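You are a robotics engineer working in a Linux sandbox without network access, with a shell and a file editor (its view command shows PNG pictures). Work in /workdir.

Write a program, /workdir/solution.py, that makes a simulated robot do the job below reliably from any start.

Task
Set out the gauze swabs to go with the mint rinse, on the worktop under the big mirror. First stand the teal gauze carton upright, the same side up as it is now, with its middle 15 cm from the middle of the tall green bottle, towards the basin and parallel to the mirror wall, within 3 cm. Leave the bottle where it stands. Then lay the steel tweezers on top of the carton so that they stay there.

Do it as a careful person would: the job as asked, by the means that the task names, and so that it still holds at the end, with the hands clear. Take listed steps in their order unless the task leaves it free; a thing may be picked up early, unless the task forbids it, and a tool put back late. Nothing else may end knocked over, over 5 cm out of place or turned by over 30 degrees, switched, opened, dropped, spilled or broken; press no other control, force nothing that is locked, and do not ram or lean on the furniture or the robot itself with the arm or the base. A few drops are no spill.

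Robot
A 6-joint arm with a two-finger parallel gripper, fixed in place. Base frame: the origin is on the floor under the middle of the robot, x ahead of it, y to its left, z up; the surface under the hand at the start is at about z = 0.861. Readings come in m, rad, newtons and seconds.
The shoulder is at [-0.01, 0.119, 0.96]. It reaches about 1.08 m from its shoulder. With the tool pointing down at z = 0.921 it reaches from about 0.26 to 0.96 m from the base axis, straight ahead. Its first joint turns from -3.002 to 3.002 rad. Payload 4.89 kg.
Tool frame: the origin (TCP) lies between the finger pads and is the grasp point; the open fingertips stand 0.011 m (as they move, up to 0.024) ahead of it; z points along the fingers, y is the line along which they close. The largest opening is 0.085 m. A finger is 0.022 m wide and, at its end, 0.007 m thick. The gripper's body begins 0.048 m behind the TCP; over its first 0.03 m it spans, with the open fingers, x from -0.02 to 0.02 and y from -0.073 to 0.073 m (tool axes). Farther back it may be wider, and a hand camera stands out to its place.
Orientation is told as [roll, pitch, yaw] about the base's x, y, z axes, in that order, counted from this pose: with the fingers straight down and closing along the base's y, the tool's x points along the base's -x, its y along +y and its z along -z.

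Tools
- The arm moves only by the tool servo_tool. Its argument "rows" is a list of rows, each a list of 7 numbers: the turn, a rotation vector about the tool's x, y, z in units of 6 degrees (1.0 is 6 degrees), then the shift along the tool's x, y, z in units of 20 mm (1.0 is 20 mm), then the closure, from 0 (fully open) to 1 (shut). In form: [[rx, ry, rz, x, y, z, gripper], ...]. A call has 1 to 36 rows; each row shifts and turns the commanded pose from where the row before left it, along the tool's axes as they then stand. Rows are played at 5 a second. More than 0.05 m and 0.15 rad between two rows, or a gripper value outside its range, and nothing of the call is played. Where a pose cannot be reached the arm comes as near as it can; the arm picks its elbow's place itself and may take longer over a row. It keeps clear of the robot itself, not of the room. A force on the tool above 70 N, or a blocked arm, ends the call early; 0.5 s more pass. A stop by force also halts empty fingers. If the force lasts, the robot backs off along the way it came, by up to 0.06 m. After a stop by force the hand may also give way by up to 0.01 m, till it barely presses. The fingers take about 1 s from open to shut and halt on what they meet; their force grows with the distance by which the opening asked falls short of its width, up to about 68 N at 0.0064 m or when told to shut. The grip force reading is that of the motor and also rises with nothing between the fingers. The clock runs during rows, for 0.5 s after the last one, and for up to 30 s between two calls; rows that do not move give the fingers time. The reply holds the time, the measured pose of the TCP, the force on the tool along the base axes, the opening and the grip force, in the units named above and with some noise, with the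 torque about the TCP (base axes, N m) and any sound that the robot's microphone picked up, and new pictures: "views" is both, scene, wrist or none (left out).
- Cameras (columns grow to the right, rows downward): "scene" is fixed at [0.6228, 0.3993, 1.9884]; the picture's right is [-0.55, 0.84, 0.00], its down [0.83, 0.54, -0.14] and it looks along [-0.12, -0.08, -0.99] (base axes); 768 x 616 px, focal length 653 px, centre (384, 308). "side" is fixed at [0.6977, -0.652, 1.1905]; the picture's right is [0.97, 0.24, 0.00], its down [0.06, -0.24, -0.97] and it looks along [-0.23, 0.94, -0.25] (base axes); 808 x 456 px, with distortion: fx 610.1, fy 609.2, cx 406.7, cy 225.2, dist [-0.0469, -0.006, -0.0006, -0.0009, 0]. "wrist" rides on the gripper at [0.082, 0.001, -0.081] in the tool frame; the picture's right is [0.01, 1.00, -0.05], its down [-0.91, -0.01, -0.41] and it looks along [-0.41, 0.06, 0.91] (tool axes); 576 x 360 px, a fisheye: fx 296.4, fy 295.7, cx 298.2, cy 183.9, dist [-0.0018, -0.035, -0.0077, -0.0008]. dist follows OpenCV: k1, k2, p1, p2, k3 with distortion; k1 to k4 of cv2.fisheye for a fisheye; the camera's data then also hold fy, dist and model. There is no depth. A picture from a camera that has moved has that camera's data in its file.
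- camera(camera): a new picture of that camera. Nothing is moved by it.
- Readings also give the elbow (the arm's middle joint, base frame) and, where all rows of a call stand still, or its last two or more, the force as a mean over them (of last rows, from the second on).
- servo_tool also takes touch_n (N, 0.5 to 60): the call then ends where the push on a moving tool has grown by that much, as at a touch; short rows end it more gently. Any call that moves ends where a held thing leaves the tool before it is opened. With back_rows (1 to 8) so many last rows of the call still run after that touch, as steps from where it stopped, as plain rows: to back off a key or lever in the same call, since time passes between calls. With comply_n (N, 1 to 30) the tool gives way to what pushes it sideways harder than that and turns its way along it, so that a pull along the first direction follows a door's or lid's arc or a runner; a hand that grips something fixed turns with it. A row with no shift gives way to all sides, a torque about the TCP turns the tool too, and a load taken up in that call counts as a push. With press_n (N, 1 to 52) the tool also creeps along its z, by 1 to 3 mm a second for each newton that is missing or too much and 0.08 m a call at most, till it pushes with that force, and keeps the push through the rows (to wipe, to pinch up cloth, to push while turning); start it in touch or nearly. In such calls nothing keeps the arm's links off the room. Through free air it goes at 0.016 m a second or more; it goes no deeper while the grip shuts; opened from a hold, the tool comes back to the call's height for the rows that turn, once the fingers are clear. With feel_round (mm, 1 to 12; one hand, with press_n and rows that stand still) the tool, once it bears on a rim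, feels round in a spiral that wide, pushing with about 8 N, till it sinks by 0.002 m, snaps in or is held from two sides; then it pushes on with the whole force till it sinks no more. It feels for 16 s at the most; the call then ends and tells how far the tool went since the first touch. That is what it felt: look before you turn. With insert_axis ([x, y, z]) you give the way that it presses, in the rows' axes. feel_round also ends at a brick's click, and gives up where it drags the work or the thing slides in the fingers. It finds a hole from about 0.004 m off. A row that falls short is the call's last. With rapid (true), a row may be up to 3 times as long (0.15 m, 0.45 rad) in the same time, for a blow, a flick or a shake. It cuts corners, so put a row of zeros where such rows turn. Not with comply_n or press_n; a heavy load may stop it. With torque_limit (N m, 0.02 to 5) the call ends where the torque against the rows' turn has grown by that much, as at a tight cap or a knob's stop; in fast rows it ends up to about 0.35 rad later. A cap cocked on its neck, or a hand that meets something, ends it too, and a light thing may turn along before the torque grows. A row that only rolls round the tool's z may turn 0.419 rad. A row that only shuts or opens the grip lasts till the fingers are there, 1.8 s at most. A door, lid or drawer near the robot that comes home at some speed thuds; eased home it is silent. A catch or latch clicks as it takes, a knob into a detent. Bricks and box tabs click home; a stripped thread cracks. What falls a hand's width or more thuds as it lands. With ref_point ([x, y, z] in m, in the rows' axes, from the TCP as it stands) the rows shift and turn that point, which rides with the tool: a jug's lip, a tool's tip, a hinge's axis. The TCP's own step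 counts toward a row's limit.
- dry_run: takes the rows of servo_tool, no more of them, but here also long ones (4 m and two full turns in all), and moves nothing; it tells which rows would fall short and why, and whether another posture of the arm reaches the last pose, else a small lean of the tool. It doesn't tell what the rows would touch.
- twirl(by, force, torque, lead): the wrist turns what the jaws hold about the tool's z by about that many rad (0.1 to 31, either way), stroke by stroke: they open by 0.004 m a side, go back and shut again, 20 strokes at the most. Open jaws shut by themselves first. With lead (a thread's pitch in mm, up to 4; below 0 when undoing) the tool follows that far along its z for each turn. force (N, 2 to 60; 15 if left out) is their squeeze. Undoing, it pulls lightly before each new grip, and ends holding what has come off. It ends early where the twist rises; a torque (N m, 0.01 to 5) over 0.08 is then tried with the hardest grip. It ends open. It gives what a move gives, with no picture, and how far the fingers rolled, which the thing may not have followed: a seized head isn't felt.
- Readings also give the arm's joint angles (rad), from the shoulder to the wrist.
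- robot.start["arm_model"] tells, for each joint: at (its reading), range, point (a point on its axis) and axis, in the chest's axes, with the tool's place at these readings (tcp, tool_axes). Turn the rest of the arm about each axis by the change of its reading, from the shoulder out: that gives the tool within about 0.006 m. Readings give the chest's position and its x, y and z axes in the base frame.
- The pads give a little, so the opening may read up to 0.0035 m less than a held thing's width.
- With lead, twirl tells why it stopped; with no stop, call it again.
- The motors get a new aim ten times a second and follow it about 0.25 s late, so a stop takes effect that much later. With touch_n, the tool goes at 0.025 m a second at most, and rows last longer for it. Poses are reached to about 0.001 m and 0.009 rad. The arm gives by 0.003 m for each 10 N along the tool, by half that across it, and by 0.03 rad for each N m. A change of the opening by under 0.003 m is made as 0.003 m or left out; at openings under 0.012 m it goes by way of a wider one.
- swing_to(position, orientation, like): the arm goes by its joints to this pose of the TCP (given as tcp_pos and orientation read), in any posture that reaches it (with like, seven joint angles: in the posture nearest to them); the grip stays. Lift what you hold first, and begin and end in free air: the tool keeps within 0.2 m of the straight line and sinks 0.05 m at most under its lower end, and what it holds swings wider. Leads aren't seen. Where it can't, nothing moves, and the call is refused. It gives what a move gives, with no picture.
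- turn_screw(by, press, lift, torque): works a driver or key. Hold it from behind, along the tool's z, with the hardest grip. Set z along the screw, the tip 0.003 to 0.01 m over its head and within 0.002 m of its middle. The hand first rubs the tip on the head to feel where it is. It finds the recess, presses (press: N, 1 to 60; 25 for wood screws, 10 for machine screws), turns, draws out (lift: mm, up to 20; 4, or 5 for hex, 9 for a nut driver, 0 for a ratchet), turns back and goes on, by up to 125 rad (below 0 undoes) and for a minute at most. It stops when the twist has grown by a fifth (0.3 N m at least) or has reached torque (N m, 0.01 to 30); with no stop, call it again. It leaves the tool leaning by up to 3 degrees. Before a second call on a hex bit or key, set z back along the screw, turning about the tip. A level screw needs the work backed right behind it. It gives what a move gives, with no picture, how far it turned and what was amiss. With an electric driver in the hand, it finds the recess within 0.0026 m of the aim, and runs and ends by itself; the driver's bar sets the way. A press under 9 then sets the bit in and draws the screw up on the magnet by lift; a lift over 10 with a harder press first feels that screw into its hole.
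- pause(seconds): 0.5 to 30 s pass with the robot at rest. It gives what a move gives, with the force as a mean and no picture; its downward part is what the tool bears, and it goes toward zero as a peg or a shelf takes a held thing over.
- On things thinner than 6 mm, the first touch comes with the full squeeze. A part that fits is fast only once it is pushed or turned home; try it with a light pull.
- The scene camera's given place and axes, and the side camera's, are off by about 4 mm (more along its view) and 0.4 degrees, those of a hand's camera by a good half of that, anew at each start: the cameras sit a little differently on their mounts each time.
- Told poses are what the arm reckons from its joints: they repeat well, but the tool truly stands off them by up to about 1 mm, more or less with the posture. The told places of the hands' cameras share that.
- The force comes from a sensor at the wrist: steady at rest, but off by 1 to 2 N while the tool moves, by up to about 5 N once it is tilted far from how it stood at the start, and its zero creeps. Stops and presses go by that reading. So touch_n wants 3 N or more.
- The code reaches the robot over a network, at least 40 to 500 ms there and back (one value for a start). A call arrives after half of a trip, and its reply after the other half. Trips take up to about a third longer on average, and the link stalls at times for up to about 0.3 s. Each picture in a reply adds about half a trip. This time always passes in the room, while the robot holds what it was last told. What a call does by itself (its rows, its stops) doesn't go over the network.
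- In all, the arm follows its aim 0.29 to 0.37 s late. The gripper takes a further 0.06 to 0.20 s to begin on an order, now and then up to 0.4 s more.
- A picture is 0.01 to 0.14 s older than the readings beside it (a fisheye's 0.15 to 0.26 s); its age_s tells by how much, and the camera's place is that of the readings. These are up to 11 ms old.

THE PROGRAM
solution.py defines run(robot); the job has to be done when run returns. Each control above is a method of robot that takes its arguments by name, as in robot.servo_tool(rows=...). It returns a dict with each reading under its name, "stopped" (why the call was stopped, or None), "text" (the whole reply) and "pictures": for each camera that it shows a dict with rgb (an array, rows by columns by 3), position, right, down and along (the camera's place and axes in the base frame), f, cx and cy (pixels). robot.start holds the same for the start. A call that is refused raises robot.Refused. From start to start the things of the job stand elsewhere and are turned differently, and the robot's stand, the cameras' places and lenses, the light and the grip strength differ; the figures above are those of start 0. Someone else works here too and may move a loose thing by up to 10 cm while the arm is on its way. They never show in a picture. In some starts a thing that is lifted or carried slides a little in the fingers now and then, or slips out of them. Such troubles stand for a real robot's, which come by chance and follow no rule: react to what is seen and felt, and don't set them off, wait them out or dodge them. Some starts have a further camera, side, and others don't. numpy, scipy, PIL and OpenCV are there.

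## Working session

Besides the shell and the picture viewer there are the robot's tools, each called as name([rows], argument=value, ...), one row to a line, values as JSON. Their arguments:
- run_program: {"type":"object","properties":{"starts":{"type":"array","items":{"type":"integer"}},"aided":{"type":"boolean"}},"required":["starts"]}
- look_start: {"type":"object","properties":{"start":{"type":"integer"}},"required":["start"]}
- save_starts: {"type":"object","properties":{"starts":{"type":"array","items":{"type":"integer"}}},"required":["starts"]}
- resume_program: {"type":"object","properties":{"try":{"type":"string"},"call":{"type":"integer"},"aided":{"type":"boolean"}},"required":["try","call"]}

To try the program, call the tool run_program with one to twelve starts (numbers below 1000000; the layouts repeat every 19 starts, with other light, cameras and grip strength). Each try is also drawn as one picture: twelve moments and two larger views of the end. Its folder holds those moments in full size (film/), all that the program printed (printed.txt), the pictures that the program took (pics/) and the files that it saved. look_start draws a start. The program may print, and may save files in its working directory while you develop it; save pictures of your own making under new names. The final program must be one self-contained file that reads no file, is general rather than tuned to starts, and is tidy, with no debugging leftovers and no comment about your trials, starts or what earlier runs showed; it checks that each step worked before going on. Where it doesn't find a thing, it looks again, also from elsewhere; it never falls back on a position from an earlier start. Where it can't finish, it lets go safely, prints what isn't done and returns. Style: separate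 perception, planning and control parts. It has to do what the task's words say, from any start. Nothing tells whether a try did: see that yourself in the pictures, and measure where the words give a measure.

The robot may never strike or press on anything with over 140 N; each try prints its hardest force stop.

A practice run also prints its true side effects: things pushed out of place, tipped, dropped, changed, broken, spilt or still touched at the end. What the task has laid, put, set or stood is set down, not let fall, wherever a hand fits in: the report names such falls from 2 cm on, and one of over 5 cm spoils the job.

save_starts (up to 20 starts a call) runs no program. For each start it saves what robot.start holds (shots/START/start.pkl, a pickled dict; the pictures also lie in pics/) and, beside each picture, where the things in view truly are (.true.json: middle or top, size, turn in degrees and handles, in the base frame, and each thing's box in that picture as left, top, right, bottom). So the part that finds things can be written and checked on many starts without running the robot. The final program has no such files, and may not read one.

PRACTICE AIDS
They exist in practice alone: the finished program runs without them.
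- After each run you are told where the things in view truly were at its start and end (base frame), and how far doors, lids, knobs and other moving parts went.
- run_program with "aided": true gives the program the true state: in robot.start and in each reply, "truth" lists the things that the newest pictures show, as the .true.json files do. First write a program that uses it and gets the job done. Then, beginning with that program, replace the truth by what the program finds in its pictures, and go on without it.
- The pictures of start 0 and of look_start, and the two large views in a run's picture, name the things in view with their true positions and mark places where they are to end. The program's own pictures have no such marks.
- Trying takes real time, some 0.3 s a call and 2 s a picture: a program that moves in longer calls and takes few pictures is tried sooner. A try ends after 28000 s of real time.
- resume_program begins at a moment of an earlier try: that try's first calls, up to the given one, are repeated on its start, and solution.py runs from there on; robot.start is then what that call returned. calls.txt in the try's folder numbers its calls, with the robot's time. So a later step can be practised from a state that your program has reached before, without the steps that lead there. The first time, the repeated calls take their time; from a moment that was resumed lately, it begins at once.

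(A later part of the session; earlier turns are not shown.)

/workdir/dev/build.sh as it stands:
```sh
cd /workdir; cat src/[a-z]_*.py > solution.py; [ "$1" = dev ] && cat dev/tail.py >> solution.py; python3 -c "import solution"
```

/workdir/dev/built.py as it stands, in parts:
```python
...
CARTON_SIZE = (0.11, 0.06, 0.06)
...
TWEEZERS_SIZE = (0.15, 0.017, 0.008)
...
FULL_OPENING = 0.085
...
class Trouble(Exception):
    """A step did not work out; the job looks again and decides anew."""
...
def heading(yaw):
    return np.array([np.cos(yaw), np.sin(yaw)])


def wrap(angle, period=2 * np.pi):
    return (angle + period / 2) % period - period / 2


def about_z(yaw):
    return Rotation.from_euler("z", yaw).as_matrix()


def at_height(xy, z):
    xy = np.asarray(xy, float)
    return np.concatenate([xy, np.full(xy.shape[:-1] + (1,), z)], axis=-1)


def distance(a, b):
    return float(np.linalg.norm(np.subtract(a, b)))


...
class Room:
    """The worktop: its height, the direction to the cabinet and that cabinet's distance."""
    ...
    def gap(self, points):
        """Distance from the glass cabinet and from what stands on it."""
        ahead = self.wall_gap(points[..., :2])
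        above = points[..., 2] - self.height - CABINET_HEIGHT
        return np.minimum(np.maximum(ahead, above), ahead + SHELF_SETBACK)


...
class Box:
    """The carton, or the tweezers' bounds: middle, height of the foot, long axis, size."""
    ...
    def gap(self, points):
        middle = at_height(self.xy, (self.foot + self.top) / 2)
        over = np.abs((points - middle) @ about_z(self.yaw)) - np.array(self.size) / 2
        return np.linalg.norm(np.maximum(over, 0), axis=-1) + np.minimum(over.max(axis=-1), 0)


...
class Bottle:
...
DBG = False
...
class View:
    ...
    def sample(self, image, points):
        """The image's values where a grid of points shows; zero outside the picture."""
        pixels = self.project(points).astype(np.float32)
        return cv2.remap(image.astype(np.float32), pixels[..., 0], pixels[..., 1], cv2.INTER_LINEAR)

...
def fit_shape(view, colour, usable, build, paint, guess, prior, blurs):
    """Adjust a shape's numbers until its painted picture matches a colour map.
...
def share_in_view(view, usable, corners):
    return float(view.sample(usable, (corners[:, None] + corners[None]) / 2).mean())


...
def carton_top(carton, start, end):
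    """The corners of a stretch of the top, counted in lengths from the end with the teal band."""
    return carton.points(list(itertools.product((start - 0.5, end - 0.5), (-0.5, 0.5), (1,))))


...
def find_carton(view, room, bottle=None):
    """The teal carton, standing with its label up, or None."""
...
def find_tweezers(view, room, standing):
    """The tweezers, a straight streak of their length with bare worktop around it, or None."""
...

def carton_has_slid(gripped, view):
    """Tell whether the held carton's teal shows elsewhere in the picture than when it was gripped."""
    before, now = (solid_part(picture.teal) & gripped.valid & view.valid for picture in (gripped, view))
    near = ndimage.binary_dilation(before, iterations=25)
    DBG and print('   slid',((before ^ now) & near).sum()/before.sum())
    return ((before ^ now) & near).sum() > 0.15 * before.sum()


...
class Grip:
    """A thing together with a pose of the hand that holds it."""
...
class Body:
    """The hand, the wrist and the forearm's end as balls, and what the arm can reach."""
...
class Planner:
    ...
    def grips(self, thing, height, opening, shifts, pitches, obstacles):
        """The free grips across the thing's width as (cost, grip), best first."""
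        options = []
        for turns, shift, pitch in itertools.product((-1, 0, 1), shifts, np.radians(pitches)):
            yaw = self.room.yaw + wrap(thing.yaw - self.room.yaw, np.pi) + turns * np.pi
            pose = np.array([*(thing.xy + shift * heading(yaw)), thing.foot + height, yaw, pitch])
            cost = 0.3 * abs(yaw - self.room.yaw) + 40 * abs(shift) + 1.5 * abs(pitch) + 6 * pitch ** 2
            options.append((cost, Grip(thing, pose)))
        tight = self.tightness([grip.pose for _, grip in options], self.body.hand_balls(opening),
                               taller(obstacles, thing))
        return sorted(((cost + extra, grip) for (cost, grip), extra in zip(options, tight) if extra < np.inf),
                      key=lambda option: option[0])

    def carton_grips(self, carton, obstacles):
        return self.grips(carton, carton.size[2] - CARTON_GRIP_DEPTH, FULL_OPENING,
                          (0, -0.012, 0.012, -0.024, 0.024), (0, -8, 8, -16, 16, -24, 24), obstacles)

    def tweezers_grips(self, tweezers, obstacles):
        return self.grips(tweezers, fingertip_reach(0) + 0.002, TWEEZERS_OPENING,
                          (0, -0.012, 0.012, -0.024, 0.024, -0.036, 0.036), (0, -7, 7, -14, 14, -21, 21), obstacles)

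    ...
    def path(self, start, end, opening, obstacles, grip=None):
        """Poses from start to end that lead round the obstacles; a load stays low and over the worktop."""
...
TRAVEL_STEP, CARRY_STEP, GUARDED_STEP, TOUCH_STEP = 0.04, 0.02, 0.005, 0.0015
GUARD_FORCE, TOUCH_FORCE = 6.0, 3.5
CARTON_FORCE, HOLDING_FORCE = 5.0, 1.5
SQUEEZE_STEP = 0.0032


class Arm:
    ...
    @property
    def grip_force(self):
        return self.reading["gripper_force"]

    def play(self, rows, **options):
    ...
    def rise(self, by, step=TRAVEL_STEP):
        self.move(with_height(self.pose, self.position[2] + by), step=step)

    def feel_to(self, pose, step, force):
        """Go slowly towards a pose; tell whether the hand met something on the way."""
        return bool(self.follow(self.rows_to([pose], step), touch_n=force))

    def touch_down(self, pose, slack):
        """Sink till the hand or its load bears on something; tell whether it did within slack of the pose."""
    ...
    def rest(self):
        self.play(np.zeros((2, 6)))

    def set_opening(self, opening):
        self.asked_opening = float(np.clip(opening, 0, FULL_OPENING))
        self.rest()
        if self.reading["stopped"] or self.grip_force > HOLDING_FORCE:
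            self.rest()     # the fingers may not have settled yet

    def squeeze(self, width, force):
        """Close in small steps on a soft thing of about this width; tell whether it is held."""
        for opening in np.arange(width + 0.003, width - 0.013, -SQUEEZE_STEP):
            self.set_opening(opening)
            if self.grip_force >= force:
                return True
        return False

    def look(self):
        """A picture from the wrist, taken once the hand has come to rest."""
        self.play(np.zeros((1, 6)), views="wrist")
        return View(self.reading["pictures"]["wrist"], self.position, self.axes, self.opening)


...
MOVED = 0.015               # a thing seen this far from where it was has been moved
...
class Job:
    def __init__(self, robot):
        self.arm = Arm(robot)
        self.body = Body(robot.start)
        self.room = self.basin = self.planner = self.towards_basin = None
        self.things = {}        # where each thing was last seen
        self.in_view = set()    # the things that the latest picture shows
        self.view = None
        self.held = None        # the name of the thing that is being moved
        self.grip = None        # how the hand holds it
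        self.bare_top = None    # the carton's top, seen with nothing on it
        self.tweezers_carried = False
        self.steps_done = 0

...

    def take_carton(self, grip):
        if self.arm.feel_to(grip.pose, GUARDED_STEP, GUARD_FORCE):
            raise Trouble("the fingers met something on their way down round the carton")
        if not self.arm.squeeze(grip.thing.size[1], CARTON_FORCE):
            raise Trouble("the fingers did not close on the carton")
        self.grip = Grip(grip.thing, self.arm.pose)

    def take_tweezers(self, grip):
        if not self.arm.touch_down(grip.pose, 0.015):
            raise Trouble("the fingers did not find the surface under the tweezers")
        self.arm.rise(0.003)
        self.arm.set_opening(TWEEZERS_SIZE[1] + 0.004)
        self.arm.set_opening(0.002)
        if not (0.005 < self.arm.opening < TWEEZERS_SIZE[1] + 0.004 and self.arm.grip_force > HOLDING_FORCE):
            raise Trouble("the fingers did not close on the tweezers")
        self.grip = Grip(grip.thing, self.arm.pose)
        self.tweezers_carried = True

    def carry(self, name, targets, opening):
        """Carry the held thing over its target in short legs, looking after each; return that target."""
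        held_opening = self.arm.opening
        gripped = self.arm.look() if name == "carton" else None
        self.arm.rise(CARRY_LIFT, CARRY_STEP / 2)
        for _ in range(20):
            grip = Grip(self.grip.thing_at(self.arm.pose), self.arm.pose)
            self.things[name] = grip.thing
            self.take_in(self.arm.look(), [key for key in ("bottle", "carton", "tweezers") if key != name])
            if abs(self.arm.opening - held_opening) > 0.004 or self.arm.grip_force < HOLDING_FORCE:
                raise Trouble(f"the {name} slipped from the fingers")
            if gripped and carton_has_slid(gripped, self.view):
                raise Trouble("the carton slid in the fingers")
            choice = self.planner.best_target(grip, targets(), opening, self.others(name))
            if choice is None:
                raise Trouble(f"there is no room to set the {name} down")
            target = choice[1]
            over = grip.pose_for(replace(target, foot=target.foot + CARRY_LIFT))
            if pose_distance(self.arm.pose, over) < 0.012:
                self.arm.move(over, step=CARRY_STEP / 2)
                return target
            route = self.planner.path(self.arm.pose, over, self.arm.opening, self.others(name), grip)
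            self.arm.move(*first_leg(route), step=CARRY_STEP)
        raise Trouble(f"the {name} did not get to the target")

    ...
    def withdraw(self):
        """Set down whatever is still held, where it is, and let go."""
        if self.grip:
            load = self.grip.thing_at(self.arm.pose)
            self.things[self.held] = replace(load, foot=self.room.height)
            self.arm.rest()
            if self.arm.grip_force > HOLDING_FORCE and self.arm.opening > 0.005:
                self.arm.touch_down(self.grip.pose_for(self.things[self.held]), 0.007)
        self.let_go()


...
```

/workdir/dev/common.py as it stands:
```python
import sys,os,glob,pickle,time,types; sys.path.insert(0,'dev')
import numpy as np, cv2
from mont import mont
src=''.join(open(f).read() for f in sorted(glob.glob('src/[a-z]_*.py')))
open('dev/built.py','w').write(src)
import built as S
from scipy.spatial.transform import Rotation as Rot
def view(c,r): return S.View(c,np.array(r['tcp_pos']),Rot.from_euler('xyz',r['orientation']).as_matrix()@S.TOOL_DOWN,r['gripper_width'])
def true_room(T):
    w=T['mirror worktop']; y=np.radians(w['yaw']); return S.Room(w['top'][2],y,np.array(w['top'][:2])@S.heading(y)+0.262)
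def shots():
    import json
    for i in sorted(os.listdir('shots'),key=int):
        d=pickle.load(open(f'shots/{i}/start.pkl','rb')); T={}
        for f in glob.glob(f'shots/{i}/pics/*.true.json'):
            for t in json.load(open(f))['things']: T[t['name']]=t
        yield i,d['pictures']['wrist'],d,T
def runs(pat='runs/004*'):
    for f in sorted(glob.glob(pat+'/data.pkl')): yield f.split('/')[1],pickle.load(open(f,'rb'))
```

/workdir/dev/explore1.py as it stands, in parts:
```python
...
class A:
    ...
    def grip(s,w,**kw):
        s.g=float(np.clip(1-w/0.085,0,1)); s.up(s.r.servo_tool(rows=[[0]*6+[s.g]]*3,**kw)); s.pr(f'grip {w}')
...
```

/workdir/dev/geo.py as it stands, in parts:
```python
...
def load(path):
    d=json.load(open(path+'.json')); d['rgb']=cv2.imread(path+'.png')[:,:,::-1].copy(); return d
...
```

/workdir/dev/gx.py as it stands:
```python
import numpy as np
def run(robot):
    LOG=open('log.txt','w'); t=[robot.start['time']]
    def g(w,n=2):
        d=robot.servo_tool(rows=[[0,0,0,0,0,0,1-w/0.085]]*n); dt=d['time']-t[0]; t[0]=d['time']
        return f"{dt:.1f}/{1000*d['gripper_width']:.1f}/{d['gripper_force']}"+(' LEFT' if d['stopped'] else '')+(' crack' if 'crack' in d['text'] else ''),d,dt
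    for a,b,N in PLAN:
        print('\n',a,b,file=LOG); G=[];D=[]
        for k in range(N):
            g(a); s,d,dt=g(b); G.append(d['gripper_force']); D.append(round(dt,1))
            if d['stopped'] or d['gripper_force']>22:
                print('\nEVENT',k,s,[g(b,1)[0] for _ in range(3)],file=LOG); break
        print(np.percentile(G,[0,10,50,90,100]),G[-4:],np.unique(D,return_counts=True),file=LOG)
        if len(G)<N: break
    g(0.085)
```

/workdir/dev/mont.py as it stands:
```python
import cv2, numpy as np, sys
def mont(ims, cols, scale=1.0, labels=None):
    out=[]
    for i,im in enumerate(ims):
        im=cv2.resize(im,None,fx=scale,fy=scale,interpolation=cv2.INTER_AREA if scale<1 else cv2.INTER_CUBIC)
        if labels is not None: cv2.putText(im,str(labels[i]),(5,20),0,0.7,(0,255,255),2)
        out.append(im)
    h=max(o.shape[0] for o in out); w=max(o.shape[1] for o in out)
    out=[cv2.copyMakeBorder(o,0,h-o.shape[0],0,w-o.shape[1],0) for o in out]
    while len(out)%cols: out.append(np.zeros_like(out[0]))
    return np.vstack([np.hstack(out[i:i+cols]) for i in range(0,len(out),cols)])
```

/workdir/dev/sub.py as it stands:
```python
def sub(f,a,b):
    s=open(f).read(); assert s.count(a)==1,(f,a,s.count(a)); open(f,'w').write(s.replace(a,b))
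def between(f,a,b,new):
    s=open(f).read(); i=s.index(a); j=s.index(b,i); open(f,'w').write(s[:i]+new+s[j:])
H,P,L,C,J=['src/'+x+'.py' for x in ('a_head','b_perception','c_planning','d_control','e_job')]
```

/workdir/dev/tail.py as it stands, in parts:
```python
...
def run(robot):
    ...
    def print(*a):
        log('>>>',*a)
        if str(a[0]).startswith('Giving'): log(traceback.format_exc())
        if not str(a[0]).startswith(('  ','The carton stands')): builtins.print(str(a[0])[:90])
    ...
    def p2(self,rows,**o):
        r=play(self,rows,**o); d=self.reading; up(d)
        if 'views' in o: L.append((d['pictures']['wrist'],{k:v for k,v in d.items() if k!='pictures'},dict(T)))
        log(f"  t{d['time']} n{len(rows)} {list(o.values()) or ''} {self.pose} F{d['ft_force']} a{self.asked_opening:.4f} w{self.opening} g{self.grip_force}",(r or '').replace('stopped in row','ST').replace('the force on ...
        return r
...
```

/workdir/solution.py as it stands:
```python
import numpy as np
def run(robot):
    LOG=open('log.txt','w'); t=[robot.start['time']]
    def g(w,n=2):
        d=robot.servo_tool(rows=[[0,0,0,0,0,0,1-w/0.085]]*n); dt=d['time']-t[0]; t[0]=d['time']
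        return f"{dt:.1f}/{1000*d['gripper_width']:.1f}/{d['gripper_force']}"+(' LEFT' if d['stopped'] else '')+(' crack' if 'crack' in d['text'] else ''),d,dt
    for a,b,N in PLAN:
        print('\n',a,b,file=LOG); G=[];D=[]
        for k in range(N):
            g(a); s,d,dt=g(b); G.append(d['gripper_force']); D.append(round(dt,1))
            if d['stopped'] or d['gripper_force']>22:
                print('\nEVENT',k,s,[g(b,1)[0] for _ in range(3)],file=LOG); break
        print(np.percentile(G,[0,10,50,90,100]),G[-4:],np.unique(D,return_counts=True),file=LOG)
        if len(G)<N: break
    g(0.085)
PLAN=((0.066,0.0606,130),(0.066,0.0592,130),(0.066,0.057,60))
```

resume_program(try="008_start0", call=27)

```text
start 0: the program ran to its end; ended at 1103 s after 641 calls; force stops 0; side effects: the hand isn't clear of st gauze box; picture: runs/012_start0/film.png
truly, at the start (base frame, m): gauze box middle [0.419, 0.56, 0.891], turned 7.0 degrees; mirror worktop top [0.582, 0.289, 0.861], turned 7.0 degrees; tweezers middle [0.605, 0.039, 0.865], turned 146.0 degrees; mint rinse bottle middle [0.682, 0.499, 0.956], turned 7.0 degrees; mirror cabinet top drawer middle [0.537, 0.257, 0.715], slid to 0.0 (shut 0.0, open 0.36)
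truly, at the end (base frame, m): gauze box middle [0.419, 0.559, 0.891], turned 7.0 degrees; mirror worktop top [0.582, 0.289, 0.861], turned 7.0 degrees; tweezers middle [0.605, 0.039, 0.865], turned 146.0 degrees; mint rinse bottle middle [0.682, 0.499, 0.956], turned 7.0 degrees; glass cabinet left door middle [0.815, 0.658, 1.026], slid to 0.0 (shut 0.0, open 0.72)
truly, parts that move: mirror cabinet top drawer slides from 0 (shut) to 360 (open) mm: 0 at the start, 0 to 0 on the way, 0 at the end; glass cabinet left door slides from 0 (shut) to 720 (open) mm: 0 at the start, 0 to 0 on the way, 0 at the end
```

```bash
cd /workdir && cat $(ls -d runs/*_start0 | tail -1)/log.txt
```

```text
 0.066 0.0606
[0.  0.  0.1 0.1 0.2] [0.0, 0.1, 0.0, 0.0] (array([1.5, 1.6, 1.7, 1.8, 1.9]), array([70, 48,  5,  6,  1]))

 0.066 0.0592
[0.1  0.49 1.4  3.8  4.2 ] [0.5, 3.1, 1.5, 1.4] (array([1.5, 1.6, 1.7, 1.8, 1.9, 2. ]), array([55, 55,  7, 11,  1,  1]))

 0.066 0.057
[ 9.5  12.36 14.6  15.31 16.1 ] [15.3, 14.9, 14.6, 14.5] (array([1.5, 1.6, 1.7, 1.8, 1.9, 2. , 2.1, 2.2, 2.3, 2.4, 2.5]), array([14, 10, 10, 12,  3,  1,  1,  3,  1,  4,  1]))
```

```bash
cd /workdir && (cat dev/gx.py; echo "PLAN=[(0.068,w,45) for w in (0.0566,0.057,0.0574,0.0577,0.058,0.0583,0.0586)]") > solution.py; for r in 007_start13 007_start2 008_start1 007_start4; do t=$(grep -m1 '\[6.0\]' runs/$r/log.txt | awk '{print substr($1,2)}'); echo $r $(grep " $t s" runs/$r/calls.txt); done
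```

```text
007_start13 25 62.6 s servo_tool
007_start2 36 74.9 s servo_tool
008_start1 24 59.1 s servo_tool
007_start4 25 60.7 s servo_tool
```

resume_program(try="008_start0", call=27)

```text
start 0: the program ran to its end; ended at 577 s after 296 calls; force stops 0; side effects: the hand isn't clear of st gauze box; picture: runs/013_start0/film.png
truly, at the start (base frame, m): gauze box middle [0.419, 0.56, 0.891], turned 7.0 degrees; mirror worktop top [0.582, 0.289, 0.861], turned 7.0 degrees; tweezers middle [0.605, 0.039, 0.865], turned 146.0 degrees; mint rinse bottle middle [0.682, 0.499, 0.956], turned 7.0 degrees; mirror cabinet top drawer middle [0.537, 0.257, 0.715], slid to 0.0 (shut 0.0, open 0.36)
truly, at the end (base frame, m): gauze box middle [0.418, 0.558, 0.891], turned 6.0 degrees; mirror worktop top [0.582, 0.289, 0.861], turned 7.0 degrees; tweezers middle [0.605, 0.039, 0.865], turned 146.0 degrees; mint rinse bottle middle [0.682, 0.499, 0.956], turned 7.0 degrees; glass cabinet left door middle [0.815, 0.658, 1.026], slid to 0.0 (shut 0.0, open 0.72)
truly, parts that move: mirror cabinet top drawer slides from 0 (shut) to 360 (open) mm: 0 at the start, 0 to 0 on the way, 0 at the end; glass cabinet left door slides from 0 (shut) to 720 (open) mm: 0 at the start, 0 to 0 on the way, 0 at the end
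```

```bash
cd /workdir && cat $(ls -d runs/*_start0 | tail -1)/log.txt | tr -s ' \n'
```

```text
 0.068 0.0566
[12.3 13.04 13.5 13.8 15.5 ] [13.4, 13.2, 13.5, 13.8] (array([1.5, 1.6, 1.7, 1.8, 1.9, 2.2]), array([ 3, 6, 12, 20, 3, 1]))
 0.068 0.057
[10. 12.98 14.2 15.1 15.7 ] [13.2, 13.9, 14.5, 13.9] (array([1.5, 1.6, 1.7, 1.8, 1.9, 2. , 2.2, 2.3, 2.4]), array([ 6, 9, 8, 12, 4, 1, 3, 1, 1]))
 0.068 0.0574
[ 8.4 9.1 9.9 14.6 15.2] [9.2, 13.6, 9.2, 13.6] (array([1.5, 1.6, 1.7, 1.8, 1.9, 2. , 2.3, 2.4, 2.6]), array([10, 8, 6, 9, 2, 6, 1, 1, 2]))
 0.068 0.0577
EVENT 10 2.1/58.0/0.2 LEFT ['1.2/58.0/0.0', '1.1/58.0/0.1', '1.2/58.0/0.1']
[ 0.2 7. 8.8 9.2 12.9] [12.9, 9.0, 7.0, 0.2] (array([1.5, 1.6, 1.7, 1.8, 2.1, 2.3, 2.5]), array([1, 4, 1, 1, 1, 2, 1]))
```

```bash
cd /workdir && (sed 's/>22/>45/' dev/gx.py; echo "PLAN=[x for w,n in ((0.0562,60),(0.0557,60),(0.0552,40),(0.0546,10),(0.054,4),(0.053,4),(0.052,4)) for x in ((0.068,w,n),(0.068,0.0592,6))]") > solution.py
```

```text
(no output)
```

resume_program(try="007_start13", call=25)

```text
start 13: the program ran to its end; ended at 560 s after 302 calls; force stops 0; side effects: st gauze box broken; the hand isn't clear of st gauze box; picture: runs/014_start13/film.png
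truly, at the start (base frame, m): gauze box middle [0.753, 0.463, 0.894], turned 5.0 degrees; mirror worktop top [0.646, 0.215, 0.864], turned 5.0 degrees; tweezers middle [0.874, -0.139, 0.868], turned 46.0 degrees; mint rinse bottle middle [0.692, 0.105, 0.959], turned 5.0 degrees
truly, at the end (base frame, m): gauze box middle [0.748, 0.46, 0.894], turned 5.0 degrees; mirror worktop top [0.646, 0.215, 0.864], turned 5.0 degrees; tweezers middle [0.874, -0.139, 0.868], turned 46.0 degrees; glass cabinet left door middle [0.892, 0.574, 1.029], slid to 0.0 (shut 0.0, open 0.72); alcohol bottle middle [1.011, 0.539, 0.987], turned -85.0 degrees; gum gel bottle middle [1.004, 0.619, 0.974], turned -85.0 degrees; polishing paste tub middle [1.055, 0.341, 0.939], turned -25.0 degrees; saline bottle middle [0.997, 0.709, 0.987], turned -85.0 degrees; putty base tub middle [1.032, 0.241, 0.954], turned -81.0 degrees; mint rinse bottle middle [0.692, 0.105, 0.959], turned 5.0 degrees; bond dropper bottle middle [0.989, 0.558, 1.193], turned -85.0 degrees; glove box middle [0.985, 0.361, 1.19], turned -85.0 degrees; fluoride gel bottle middle [0.991, 0.789, 0.974], turned -85.0 degrees; saline bottle middle [0.982, 0.648, 1.23], turned -85.0 degrees
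truly, parts that move: glass cabinet left door slides from 0 (shut) to 720 (open) mm: 0 at the start, 0 to 0 on the way, 0 at the end
```

resume_program(try="007_start2", call=36)

```text
start 2: the program ran to its end; ended at 721 s after 449 calls; force stops 0; side effects: the hand isn't clear of st gauze box; picture: runs/015_start2/film.png
truly, at the start (base frame, m): gauze box middle [0.488, 0.439, 0.883], turned 7.0 degrees; mirror worktop top [0.618, 0.31, 0.853], turned 7.0 degrees; tweezers middle [0.55, 0.175, 0.857], turned 32.0 degrees; sensor lead middle [0.618, -0.279, 0.856]; x-ray sensor middle [0.617, -0.285, 0.857], turned -8.0 degrees
truly, at the end (base frame, m): gauze box middle [0.499, 0.377, 0.883], turned 6.0 degrees; mirror worktop top [0.618, 0.31, 0.853], turned 7.0 degrees; tweezers middle [0.55, 0.175, 0.857], turned 32.0 degrees; mint rinse bottle middle [0.615, 0.474, 0.948], turned 7.0 degrees
truly, parts that move: glass cabinet left door slides from 0 (shut) to 720 (open) mm: 0 at the start, 0 to 0 on the way, 0 at the end
```

```bash
cd /workdir && for s in 13 2; do cat $(ls -d runs/*_start$s | tail -1)/log.txt | tr -s ' \n' | sed 's/array//g' | paste -s -d' ' | sed 's/ 0.068/\n/g'; done
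```

```text
 
 0.0562 [15.1 15.3 15.8 16.2 16.6] [16.0, 15.3, 16.0, 16.1] (([1.5, 1.6, 1.7, 1.8, 1.9]), ([ 9, 5, 36, 3, 7])) 
 0.0592 [0.7 0.85 1.9 3.35 3.5 ] [1.0, 0.7, 3.5, 2.4] (([1.5, 1.7, 2.1]), ([3, 2, 1])) 
 0.0557 [ 7.1 7.5 7.9 8.54 20.6 ] [8.0, 8.5, 7.6, 8.1] (([1.4, 1.5, 1.6, 1.7, 1.8, 1.9, 2.1, 2.2]), ([ 2, 11, 3, 36, 2, 3, 2, 1])) 
 0.0592 [0. 0. 0.05 0.1 0.1 ] [0.0, 0.1, 0.1, 0.0] (([1.5, 1.6, 1.7]), ([3, 1, 2])) 
 0.0552 EVENT 16 2.0/54.7/0.1 LEFT crack ['1.1/55.3/0.0', '1.1/55.3/0.0', '1.1/55.3/0.1'] [ 0.1 6.04 10.6 14.52 15. ] [11.0, 5.5, 6.4, 0.1] (([1.4, 1.5, 1.6, 1.7, 1.8, 1.9, 2. , 2.5]), ([1, 1, 2, 9, 1, 1, 1, 1]))
 
 0.0562 [7.4 8.49 8.9 9.2 9.4 ] [8.8, 7.9, 9.0, 8.6] (([1.2, 1.3, 1.4, 1.5, 1.7, 1.8, 1.9, 2. , 2.2]), ([ 5, 1, 14, 1, 1, 16, 3, 16, 3])) 
 0.0592 [1.1 1.15 1.95 2.9 3. ] [1.2, 3.0, 1.2, 2.8] (([1.2, 1.4]), ([4, 2])) 
 0.0557 [ 9.1 9.4 9.8 10. 10.3] [9.3, 9.6, 10.1, 9.2] (([1.2, 1.3, 1.4, 1.5, 1.7]), ([13, 8, 35, 3, 1])) 
 0.0592 [0.4 0.5 0.7 1.95 2.3 ] [2.3, 0.7, 0.7, 1.6] (([1.2, 1.3, 1.4, 1.6]), ([1, 2, 2, 1])) 
 0.0552 [11.5 11.69 12. 12.61 12.8 ] [12.1, 11.7, 12.5, 12.0] (([1.4, 1.5, 1.6, 1.7, 1.8, 1.9, 2. , 2.2]), ([11, 1, 2, 1, 1, 1, 22, 1])) 
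 0.0592 [0.5 0.75 1.05 2.2 2.2 ] [2.2, 1.0, 0.5, 2.2] (([1.2, 1.3, 1.4]), ([4, 1, 1])) 
 0.0546 [14.3 14.57 14.85 15.34 15.7 ] [15.1, 14.6, 15.7, 15.2] (([1.4, 1.5, 2. ]), ([4, 2, 4])) 
 0.0592 [0.3 0.3 1.15 2.25 2.9 ] [0.3, 1.6, 0.9, 0.3] (([1.2, 1.3, 1.4, 1.6]), ([3, 1, 1, 1])) 
 0.054 [14.3 14.69 15.7 15.94 16. ] [14.3, 15.8, 15.6, 16.0] (([1.4, 1.9, 2. ]), ([1, 1, 2])) 
 0.0592 [0.3 0.35 0.9 2.35 2.4 ] [0.4, 2.3, 0.3, 0.8] (([1.2, 1.4]), ([1, 5])) 
 0.053 [18.1 18.19 18.6 18.87 18.9 ] [18.8, 18.1, 18.9, 18.4] (([1.4, 2. ]), ([2, 2])) 
 0.0592 [0.4 0.4 1.3 1.95 2.1 ] [0.9, 0.4, 2.1, 1.8] (([1.2, 1.3, 1.4]), ([3, 1, 2])) 
 0.052 [18.3 18.54 19.15 19.27 19.3 ] [18.3, 19.3, 19.1, 19.2] (([1.9]), ([4])) 
 0.0592 [0. 0. 0.05 0.6 0.8 ] [0.0, 0.0, 0.0, 0.1] (([1.2, 1.4]), ([2, 4]))
```

```bash
cd /workdir && python3 - <<'E'
import sys; sys.path.insert(0,'dev')
from sub import *
between(C,"    def set_opening","    def look",'''    def set_opening(self, opening):
        """Drive the fingers to an opening; tell whether they got there without losing hold of something."""
        self.asked_opening = float(np.clip(opening, 0, FULL_OPENING))
        return not self.rest()

    def squeeze(self, width):
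        """Grip a soft thing of this width lightly, in one stroke; tell whether it is held steadily."""
        self.set_opening(width + 0.008)
        steady = self.set_opening(width - SOFT_BITE) and not self.rest()
        return steady and self.holds

''')
sub(C,"        self.play(np.zeros((2, 6)))\n","        return self.play(np.zeros((2, 6)))\n")
sub(C,"CARTON_FORCE, HOLDING_FORCE = 5.0, 1.5\nSQUEEZE_STEP = 0.0032\n","HOLDING_FORCE = 2.0\nSOFT_BITE = 0.0035          # under a soft thing's width: just over the jaws' smallest step\n")
sub(C,'''    def grip_force(self):
        return self.reading["gripper_force"]
''','''    def holds(self):
        return self.reading["gripper_force"] > HOLDING_FORCE and self.opening > 0.005
''')
sub(J,"if not (0.005 < self.arm.opening < TWEEZERS_SIZE[1] + 0.004 and self.arm.grip_force > HOLDING_FORCE):","if not self.arm.holds or self.arm.opening > TWEEZERS_SIZE[1] + 0.004:")
sub(J,"or self.arm.grip_force < HOLDING_FORCE:","or not self.arm.holds:")
sub(J,"if self.arm.grip_force > HOLDING_FORCE and self.arm.opening > 0.005:","if self.arm.holds:")
sub('dev/tail.py',"g{self.grip_force}","g{d['gripper_force']}")
E
cat > dev/t9.py <<'E'
from common import *
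ims=[];lab=[]
for n,L in runs(sys.argv[1]):
    room=true_room(L[-1][2])
    for k,(c,r,T) in enumerate(L):
        if 0.038<r['gripper_width']<0.046 and r['tcp_pos'][2]<room.height+0.035:
            ims.append(c['rgb'][:,130:450,::-1].copy()); lab.append(f"{n[9:]}/{k}")
cv2.imwrite('dev/a.png',mont(ims,6,0.8,lab))
E
python3 dev/t9.py 'runs/008*'; cat > /tmp/a.py <<'E'
from common import *
np.set_printoptions(precision=1,suppress=True); S.DBG=2
for n,k in (('007_start13',7),('007_start2',11),('007_start6',15)):
    L=pickle.load(open(f'runs/{n}/data.pkl','rb')); c,r,T=L[k]; v=view(c,r); room=true_room(T); t=T['gauze box']; print(t['centre'],t['yaw'])
    S.find_carton(v,room,None); tc=S.Box(np.array(t['centre'][:2]),room.height,np.radians(t['yaw']),S.CARTON_SIZE); print(S.share_in_view(v,v.valid,S.carton_top(tc,0,0.21)))
E
PYTHONPATH=dev python3 /tmp/a.py
```

```text
Traceback (most recent call last):
  File "/tmp/a.py", line 1, in <module>
    from common import *
  File "/workdir/dev/common.py", line 2, in <module>
    import numpy as np, cv2
ModuleNotFoundError: No module named 'cv2'
```

View /workdir/dev/a.png

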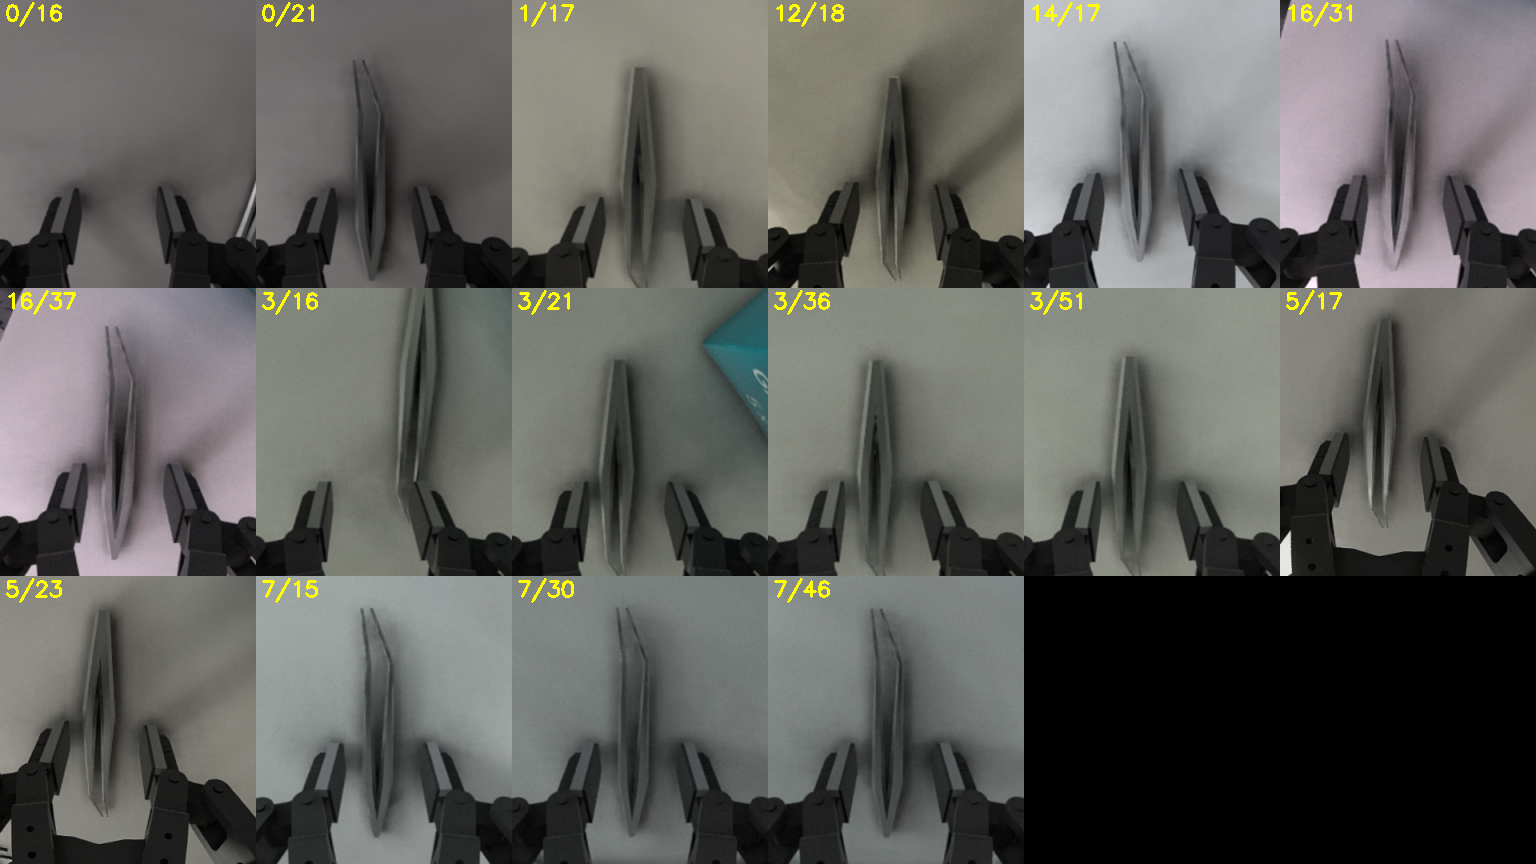

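```bash
cd /workdir && cp /tmp/a.py dev/tmp.py && python3 dev/tmp.py; for s in 3 7; do echo == $s; grep -A14 'held thing left the tool;' runs/008_start$s/log.txt | grep -e LOOK -e '>>>' | head -4| tr -s ' ' | cut -c1-230;  grep  'ST.*held thing left' runs/008_start$s/log.txt; done
cat > dev/t9.py <<'E'
from common import *
np.set_printoptions(precision=1,suppress=True)
for n,L in runs(sys.argv[1]):
    room=true_room(L[-1][2])
    for k,(c,r,T) in enumerate(L):
        if 0.038<r['gripper_width']<0.046 and r['tcp_pos'][2]<room.height+0.035:
            name=f"{n[9:]}/{k}"
            if sys.argv[2:] and name not in sys.argv[2:]: continue
            S.DBG=2*bool(sys.argv[2:])
            g=T['gauze box']; tc=S.Box(np.array(g['centre'][:2]),room.height,np.radians(g['yaw']),S.CARTON_SIZE)
            tw=S.find_tweezers(view(c,r),room,[tc,S.Bottle(np.array(T['mint rinse bottle']['centre'][:2]),room.height)]); t=T['tweezers']
            print(name,tw and np.r_[1000*(tw.xy-t['centre'][:2])@S.about_z(np.radians(t['yaw']))[:2,:2],np.degrees(S.wrap(tw.yaw-np.radians(t['yaw']),np.pi))])
E
python3 dev/t9.py 'runs/008*' | paste -s
```

```text
[0.753, 0.461, 0.894] 4.0
   carton [752.4 459.4  77.3 109.   55.4  60.2] [(4, 1.0, 0.0), (209, 0.86, 0.0), (341, 0.87, 0.0)]
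0.875
[0.504, 0.376, 0.883] 6.0
   carton [499.9 374.9 106.5 106.9  58.9  60.2] [(6, 1.0, 0.43), (189, 0.89, 0.0), (174, 0.86, 0.0)]
0.875
[0.418, 0.628, 0.884] 5.0
   carton [ 417.3  629.6 6365.9  107.9   58.2   59.7] [(365, 1.0, 0.2), (200, 0.85, 0.0), (163, 0.82, 0.0)]
0.875
== 3
>>> Looking again, because a move fell short (stopped in row 10: the held thing left the tool; the commanded pose is now the measured one).
LOOK 23 | b [0.676 0.156] 0 ([0.674, 0.154, 0.965] 0.0 0) | c [0.673 0.006] -1 ([0.674, 0.004, 0.9] -1.0 0) | t [ 0.667 -0.066] 172 ([0.67, -0.072, 0.874] -6.0 0)
>>> The carton stands 2 mm from its goal.
LOOK 24 | b [0.676 0.156] 0 ([0.674, 0.154, 0.965] 0.0 0) | c [0.673 0.006] -1 ([0.674, 0.004, 0.9] -1.0 0) | t [ 0.667 -0.068] 173 ([0.67, -0.072, 0.874] -6.0 0)
  t183.0 n16  [ 0.671 -0.065  0.974 -0.033  0.   ] F[0.6, -0.1, -0.1] a0.0020 w0.0015 g0.1 ST 10: the held thing left the tool 
== 7
>>> Looking again, because a move fell short (stopped in row 9: the held thing left the tool; the commanded pose is now the measured one).
LOOK 19 | b [0.72 0.442] 0 ([0.721, 0.441, 0.952] -2.0 0) | c [0.717 0.29 ] -2 ([0.72, 0.291, 0.887] -2.0 0) | t [0.715 0.239] -179 ([0.713, 0.237, 0.861] -180.0 0)
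>>> The carton stands 3 mm from its goal.
LOOK 20 | b [0.72 0.443] 0 ([0.721, 0.441, 0.952] -2.0 0) | c [0.717 0.29 ] -2 ([0.72, 0.291, 0.887] -2.0 0) | t [0.714 0.24 ] -177 ([0.713, 0.237, 0.861] -180.0 0)
  t137.0 n12  [ 0.716  0.25   0.964 -0.01  -0.004] F[-0.6, -0.7, -1.1] a0.0020 w0.0013 g0.0 ST 9: the held thing left the tool 
0/16 None	0/21 None	1/17 None	12/18 None	14/17 None	16/31 None	16/37 None	3/16 None	3/21 None	3/36 None	3/51 None	5/17 None	5/23 None	7/15 None	7/30 None	7/46 None
```

```bash
cd /workdir && python3 - <<'E'
import sys; sys.path.insert(0,'dev')
from sub import *
sub(P,'''def carton_has_slid(''','''def carton_shift(view, carton):
    """How far from its expected place the carton stands between the open fingers; infinite if it is gone."""
    numbers, overlap = fit_shape(view, view.teal, view.valid, lambda x: replace(carton, xy=x[:2], yaw=x[2]),
                                 paint_carton, [*carton.xy, carton.yaw], lambda x: [], (7, 3))
    DBG and print('   cshift',numbers[:2]-carton.xy,overlap)
    return distance(numbers[:2], carton.xy) if overlap > 0.7 else np.inf


def tweezers_shift(view, tweezers):
    """How far along their length from their expected place the tweezers' edges show between the open fingers."""
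    along, across = np.arange(-0.18, 0.18, 0.001), np.arange(-0.016, 0.0161, 0.0005)
    shares = np.dstack(np.meshgrid(along, across, indexing="ij")) / tweezers.size[:2]
    points = tweezers.points(at_height(shares, 0.5))
    seen = ndimage.minimum_filter(view.sample(view.valid, points) > 0.99, 3)
    shade = ndimage.gaussian_filter(view.sample(np.log(view.grey), points), (2, 1), order=(0, 1))
    edges = (np.abs(shade) * seen).max(axis=1)
    votes = np.clip(edges / 0.03 - 1, -1, 1) * (seen.mean(axis=1) > 0.5)
    shifts = np.arange(-0.1, 0.101, 0.002)
    scores = (np.abs(along - shifts[:, None]) < tweezers.size[0] / 2) @ votes - 150 * np.abs(shifts)
    DBG and print('   tshift',shifts[scores.argmax()],scores.max())
    if DBG==3: return along,edges*(seen.mean(axis=1) > 0.5)
    return abs(shifts[scores.argmax()])


def carton_has_slid(''')
E
cat > dev/t9.py <<'E'
from common import *
np.set_printoptions(precision=1,suppress=True); ims=[];lab=[]
for n,L in runs(sys.argv[1]):
    room=true_room(L[-1][2]); off=[]
    for k,(c,r,T) in enumerate(L):
        if 'tweezers' not in T: continue
        t=T['tweezers']; yaw=r['orientation'][2]
        if r['gripper_force']>5 and r['gripper_width']<0.03: off.append((round(1000*(np.array(t['centre'][:2])-r['tcp_pos'][:2])@S.heading(yaw)),round(1000*(t['centre'][2]-r['tcp_pos'][2])),t['tilt']))
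        elif off and off[-1]!='|': off.append('|')
        if 0.038<r['gripper_width']<0.046 and r['tcp_pos'][2]<room.height+0.035:
            name=f"{n[9:]}/{k}"; S.DBG=3; print(name,end='')
            a,e=S.tweezers_shift(view(c,r),S.Box(np.array(r['tcp_pos'][:2]),room.height,yaw,S.TWEEZERS_SIZE))
            im=np.zeros((150,360,3),np.uint8); cv2.polylines(im,[np.c_[np.arange(len(e)),149-e*1000].astype(np.int32)],False,(255,255,255)); im[119,:,2]=255; im[:,[105,255],1]=200; ims.append(im); lab.append(name)
    print(n,*off)
cv2.imwrite('dev/a.png',mont(ims,4,1,lab))
E
python3 dev/t9.py 'runs/00[78]*' | cut -c1-250
```

```text
007_start13 (3, -22, 1) (3, -22, 0) (4, -23, 1) |
007_start2 (7, -21, 1) (7, -21, 0) | (47, -22, 0) (48, -22, 0) |
007_start4 (6, -21, 0) | (4, -17, 90) (4, -17, 90) |
007_start6 (2, -21, 0) (2, -21, 0) (3, -20, 0) | (2, -21, 0) | (3, -21, 179) (2, -20, 179) (3, -21, 180) |
0/16   tshift 0.10000000000000017 -23.75514793395999
0/21   tshift -0.0019999999999999185 111.06721801757814
008_start0 (0, -21, 0) (0, -21, 1) (1, -22, 0) |
1/17   tshift 0.002000000000000085 101.46353454589843
008_start1 (1, -21, 0) (1, -23, 0) (0, -22, 0) |
12/18   tshift 0.002000000000000085 98.27892608642577
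008_start12 (9, -21, 0) (8, -22, 1) (9, -21, 1) (8, -21, 0) |
14/17   tshift -0.0019999999999999185 109.12674255371095
008_start14 (-1, -21, 1) (-1, -21, 1) (-1, -21, 1) |
16/31   tshift -0.0019999999999999185 105.0712615966797
16/37   tshift -0.0019999999999999185 104.52569885253908
008_start16 (-2, -21, 0) | (-3, -21, 0) (-3, -21, 1) (-4, -21, 0) |
3/16   tshift -0.07199999999999998 83.24618835449219
3/21   tshift 0.002000000000000085 99.09208984374999
3/36   tshift 0.002000000000000085 99.93446655273436
3/51   tshift 0.002000000000000085 99.36220092773436
008_start3 (3, -21, 0) | (4, -21, 0) (4, -21, 0) | (2, -21, 0) (2, -21, 0) (2, -22, 0) |
5/17   tshift 0.002000000000000085 101.39433593749999
5/23   tshift 0.004000000000000087 98.45570220947265
008_start5 (4, -21, 0) | (5, -22, 0) (5, -21, 0) (5, -23, 1) |
7/15   tshift -0.00399999999999992 110.85716857910157
7/30   tshift -0.0019999999999999185 110.40234680175783
7/46   tshift -0.0019999999999999185 110.61511535644533
008_start7 (-1, -22, 0) (-1, -21, 0) (-1, -21, 0) | (-2, -21, 0) (-1, -21, 0) (-2, -22, 0) | (-1, -22, 1) (-1, -22, 0) (-1, -22, 0) |
```

View /workdir/dev/a.png

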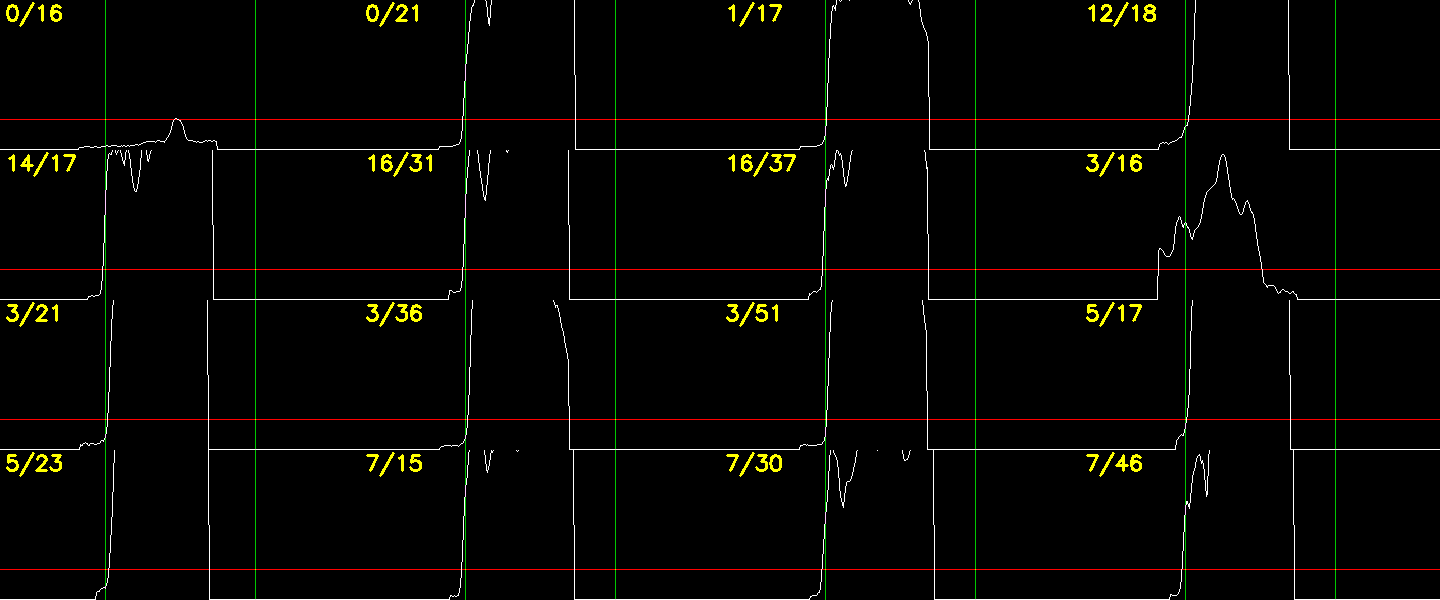

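```bash
cd /workdir && python3 - <<'E'
import sys; sys.path.insert(0,'dev')
from sub import *
sub(P,"edges / 0.03 - 1","edges / 0.04 - 1")
sub(P,"    if DBG==3: return along,edges*(seen.mean(axis=1) > 0.5)\n","")
between(J,"    def take_carton","        self.arm.set_opening(TWEEZERS_SIZE[1] + 0.004)",'''    def check_between_fingers(self, thing, shift_of, allowed):
        """A last look before closing. A place that a look from above has since confirmed is trusted."""
        if shift_of(self.arm.look(), thing) > allowed and distance(thing.xy, self.doubted) > MOVED:
            self.doubted = thing.xy
            raise Trouble(f"the fingers do not have the {self.held} between them")

    def take_carton(self, grip):
        if self.arm.feel_to(grip.pose, GUARDED_STEP, GUARD_FORCE):
            raise Trouble("the fingers met something on their way down round the carton")
        self.check_between_fingers(grip.thing, carton_shift, 0.012)
        width = grip.thing.size[1]
        if abs(width - CARTON_SIZE[1]) < 0.0015:    # closer than the camera can tell
            width = CARTON_SIZE[1]
        if not self.arm.squeeze(width):
            raise Trouble("the fingers got no steady hold of the carton")
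        self.grip = Grip(grip.thing, self.arm.pose)

    def take_tweezers(self, grip):
        if not self.arm.touch_down(grip.pose, 0.012):
            raise Trouble("the fingers did not find the surface under the tweezers")
        self.arm.rise(0.003)
        self.check_between_fingers(grip.thing, tweezers_shift, 0.021)
''')
sub(J,"        self.bare_top = None ","        self.doubted = np.inf   # the last place where a thing seemed to have gone from between the fingers\n        self.bare_top = None ")
sub(J,"        self.arm.set_opening(0.002)\n","        self.arm.set_opening(0.002)\n        self.arm.rest()\n")
sub(L,"(0, -0.012, 0.012, -0.024, 0.024), (0, -8, 8, -16, 16, -24, 24), obstacles)","np.linspace(-0.04, 0.04, 9), np.linspace(-24, 24, 7), obstacles)")
sub(L,"(0, -0.012, 0.012, -0.024, 0.024, -0.036, 0.036), (0, -7, 7, -14, 14, -21, 21), obstacles)","np.linspace(-0.048, 0.048, 9), np.linspace(-21, 21, 7), obstacles)")
sub(L,"+ 40 * abs(shift) + 1.5","+ 30 * abs(shift) + 1000 * shift ** 2 + 1.5")
E
cat > dev/t10.py <<'E'
from common import *
body=S.Body(next(shots())[2]); room=S.Room(0.861,0.0,0.92); P=S.Planner(body,room,S.Box(np.array([0.6,-0.7]),0.861,0,(0.4,0.4,0)))
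b=S.Bottle(np.array([0.62,0.25]),0.861)
ys=np.arange(0.0,0.14,0.01)
for dx in np.arange(-0.14,0.141,0.02):
    row=''
    for size,f,yaw in ((S.CARTON_SIZE,P.carton_grips,0),(S.TWEEZERS_SIZE,P.tweezers_grips,0)):
        for dy in ys:
            t=S.Box(b.xy+[dx,dy],0.861,yaw,size); gap=t.gap(S.at_height(b.xy,0.864))-0.035
            row+='#' if gap<0.002 else ('.' if f(t,[b]) else str(min(9,int(gap*100))))
        row+='   '
    print(f'{dx:5.2f}',row)
for yaw in range(0,180,15):
    row=''
    for g in np.arange(0.0,0.09,0.01):
        a=np.radians(yaw); t=S.Box(np.array([0.92-g-abs(0.075*np.cos(a))-0.008,-0.1]),0.861,a,S.TWEEZERS_SIZE); row+='.' if P.tweezers_grips(t,[]) else 'x'
    print(yaw,row)
E
python3 dev/t10.py; bash dev/build.sh dev
```

```text
-0.14 ...............   ...............   
-0.12 ...............   ...............   
-0.10 ...............   ####...........   
-0.08 ######.........   #####..........   
-0.06 #######........   #####..........   
-0.04 #######........   #####..........   
-0.02 #######........   #####..........   
 0.00 #######0.......   #####0.........   
 0.02 #######........   #####0.........   
 0.04 #######........   #####..........   
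 0.06 #######........   #####..........   
 0.08 ######.........   #####..........   
 0.10 ...............   ####...........   
 0.12 ...............   ...............   
 0.14 ...............   ...............   
0 .........
15 .........
30 .........
45 .........
60 .........
75 xxx......
90 xxxxxxx..
105 xxx......
120 .........
135 .........
150 .........
165 .........
```

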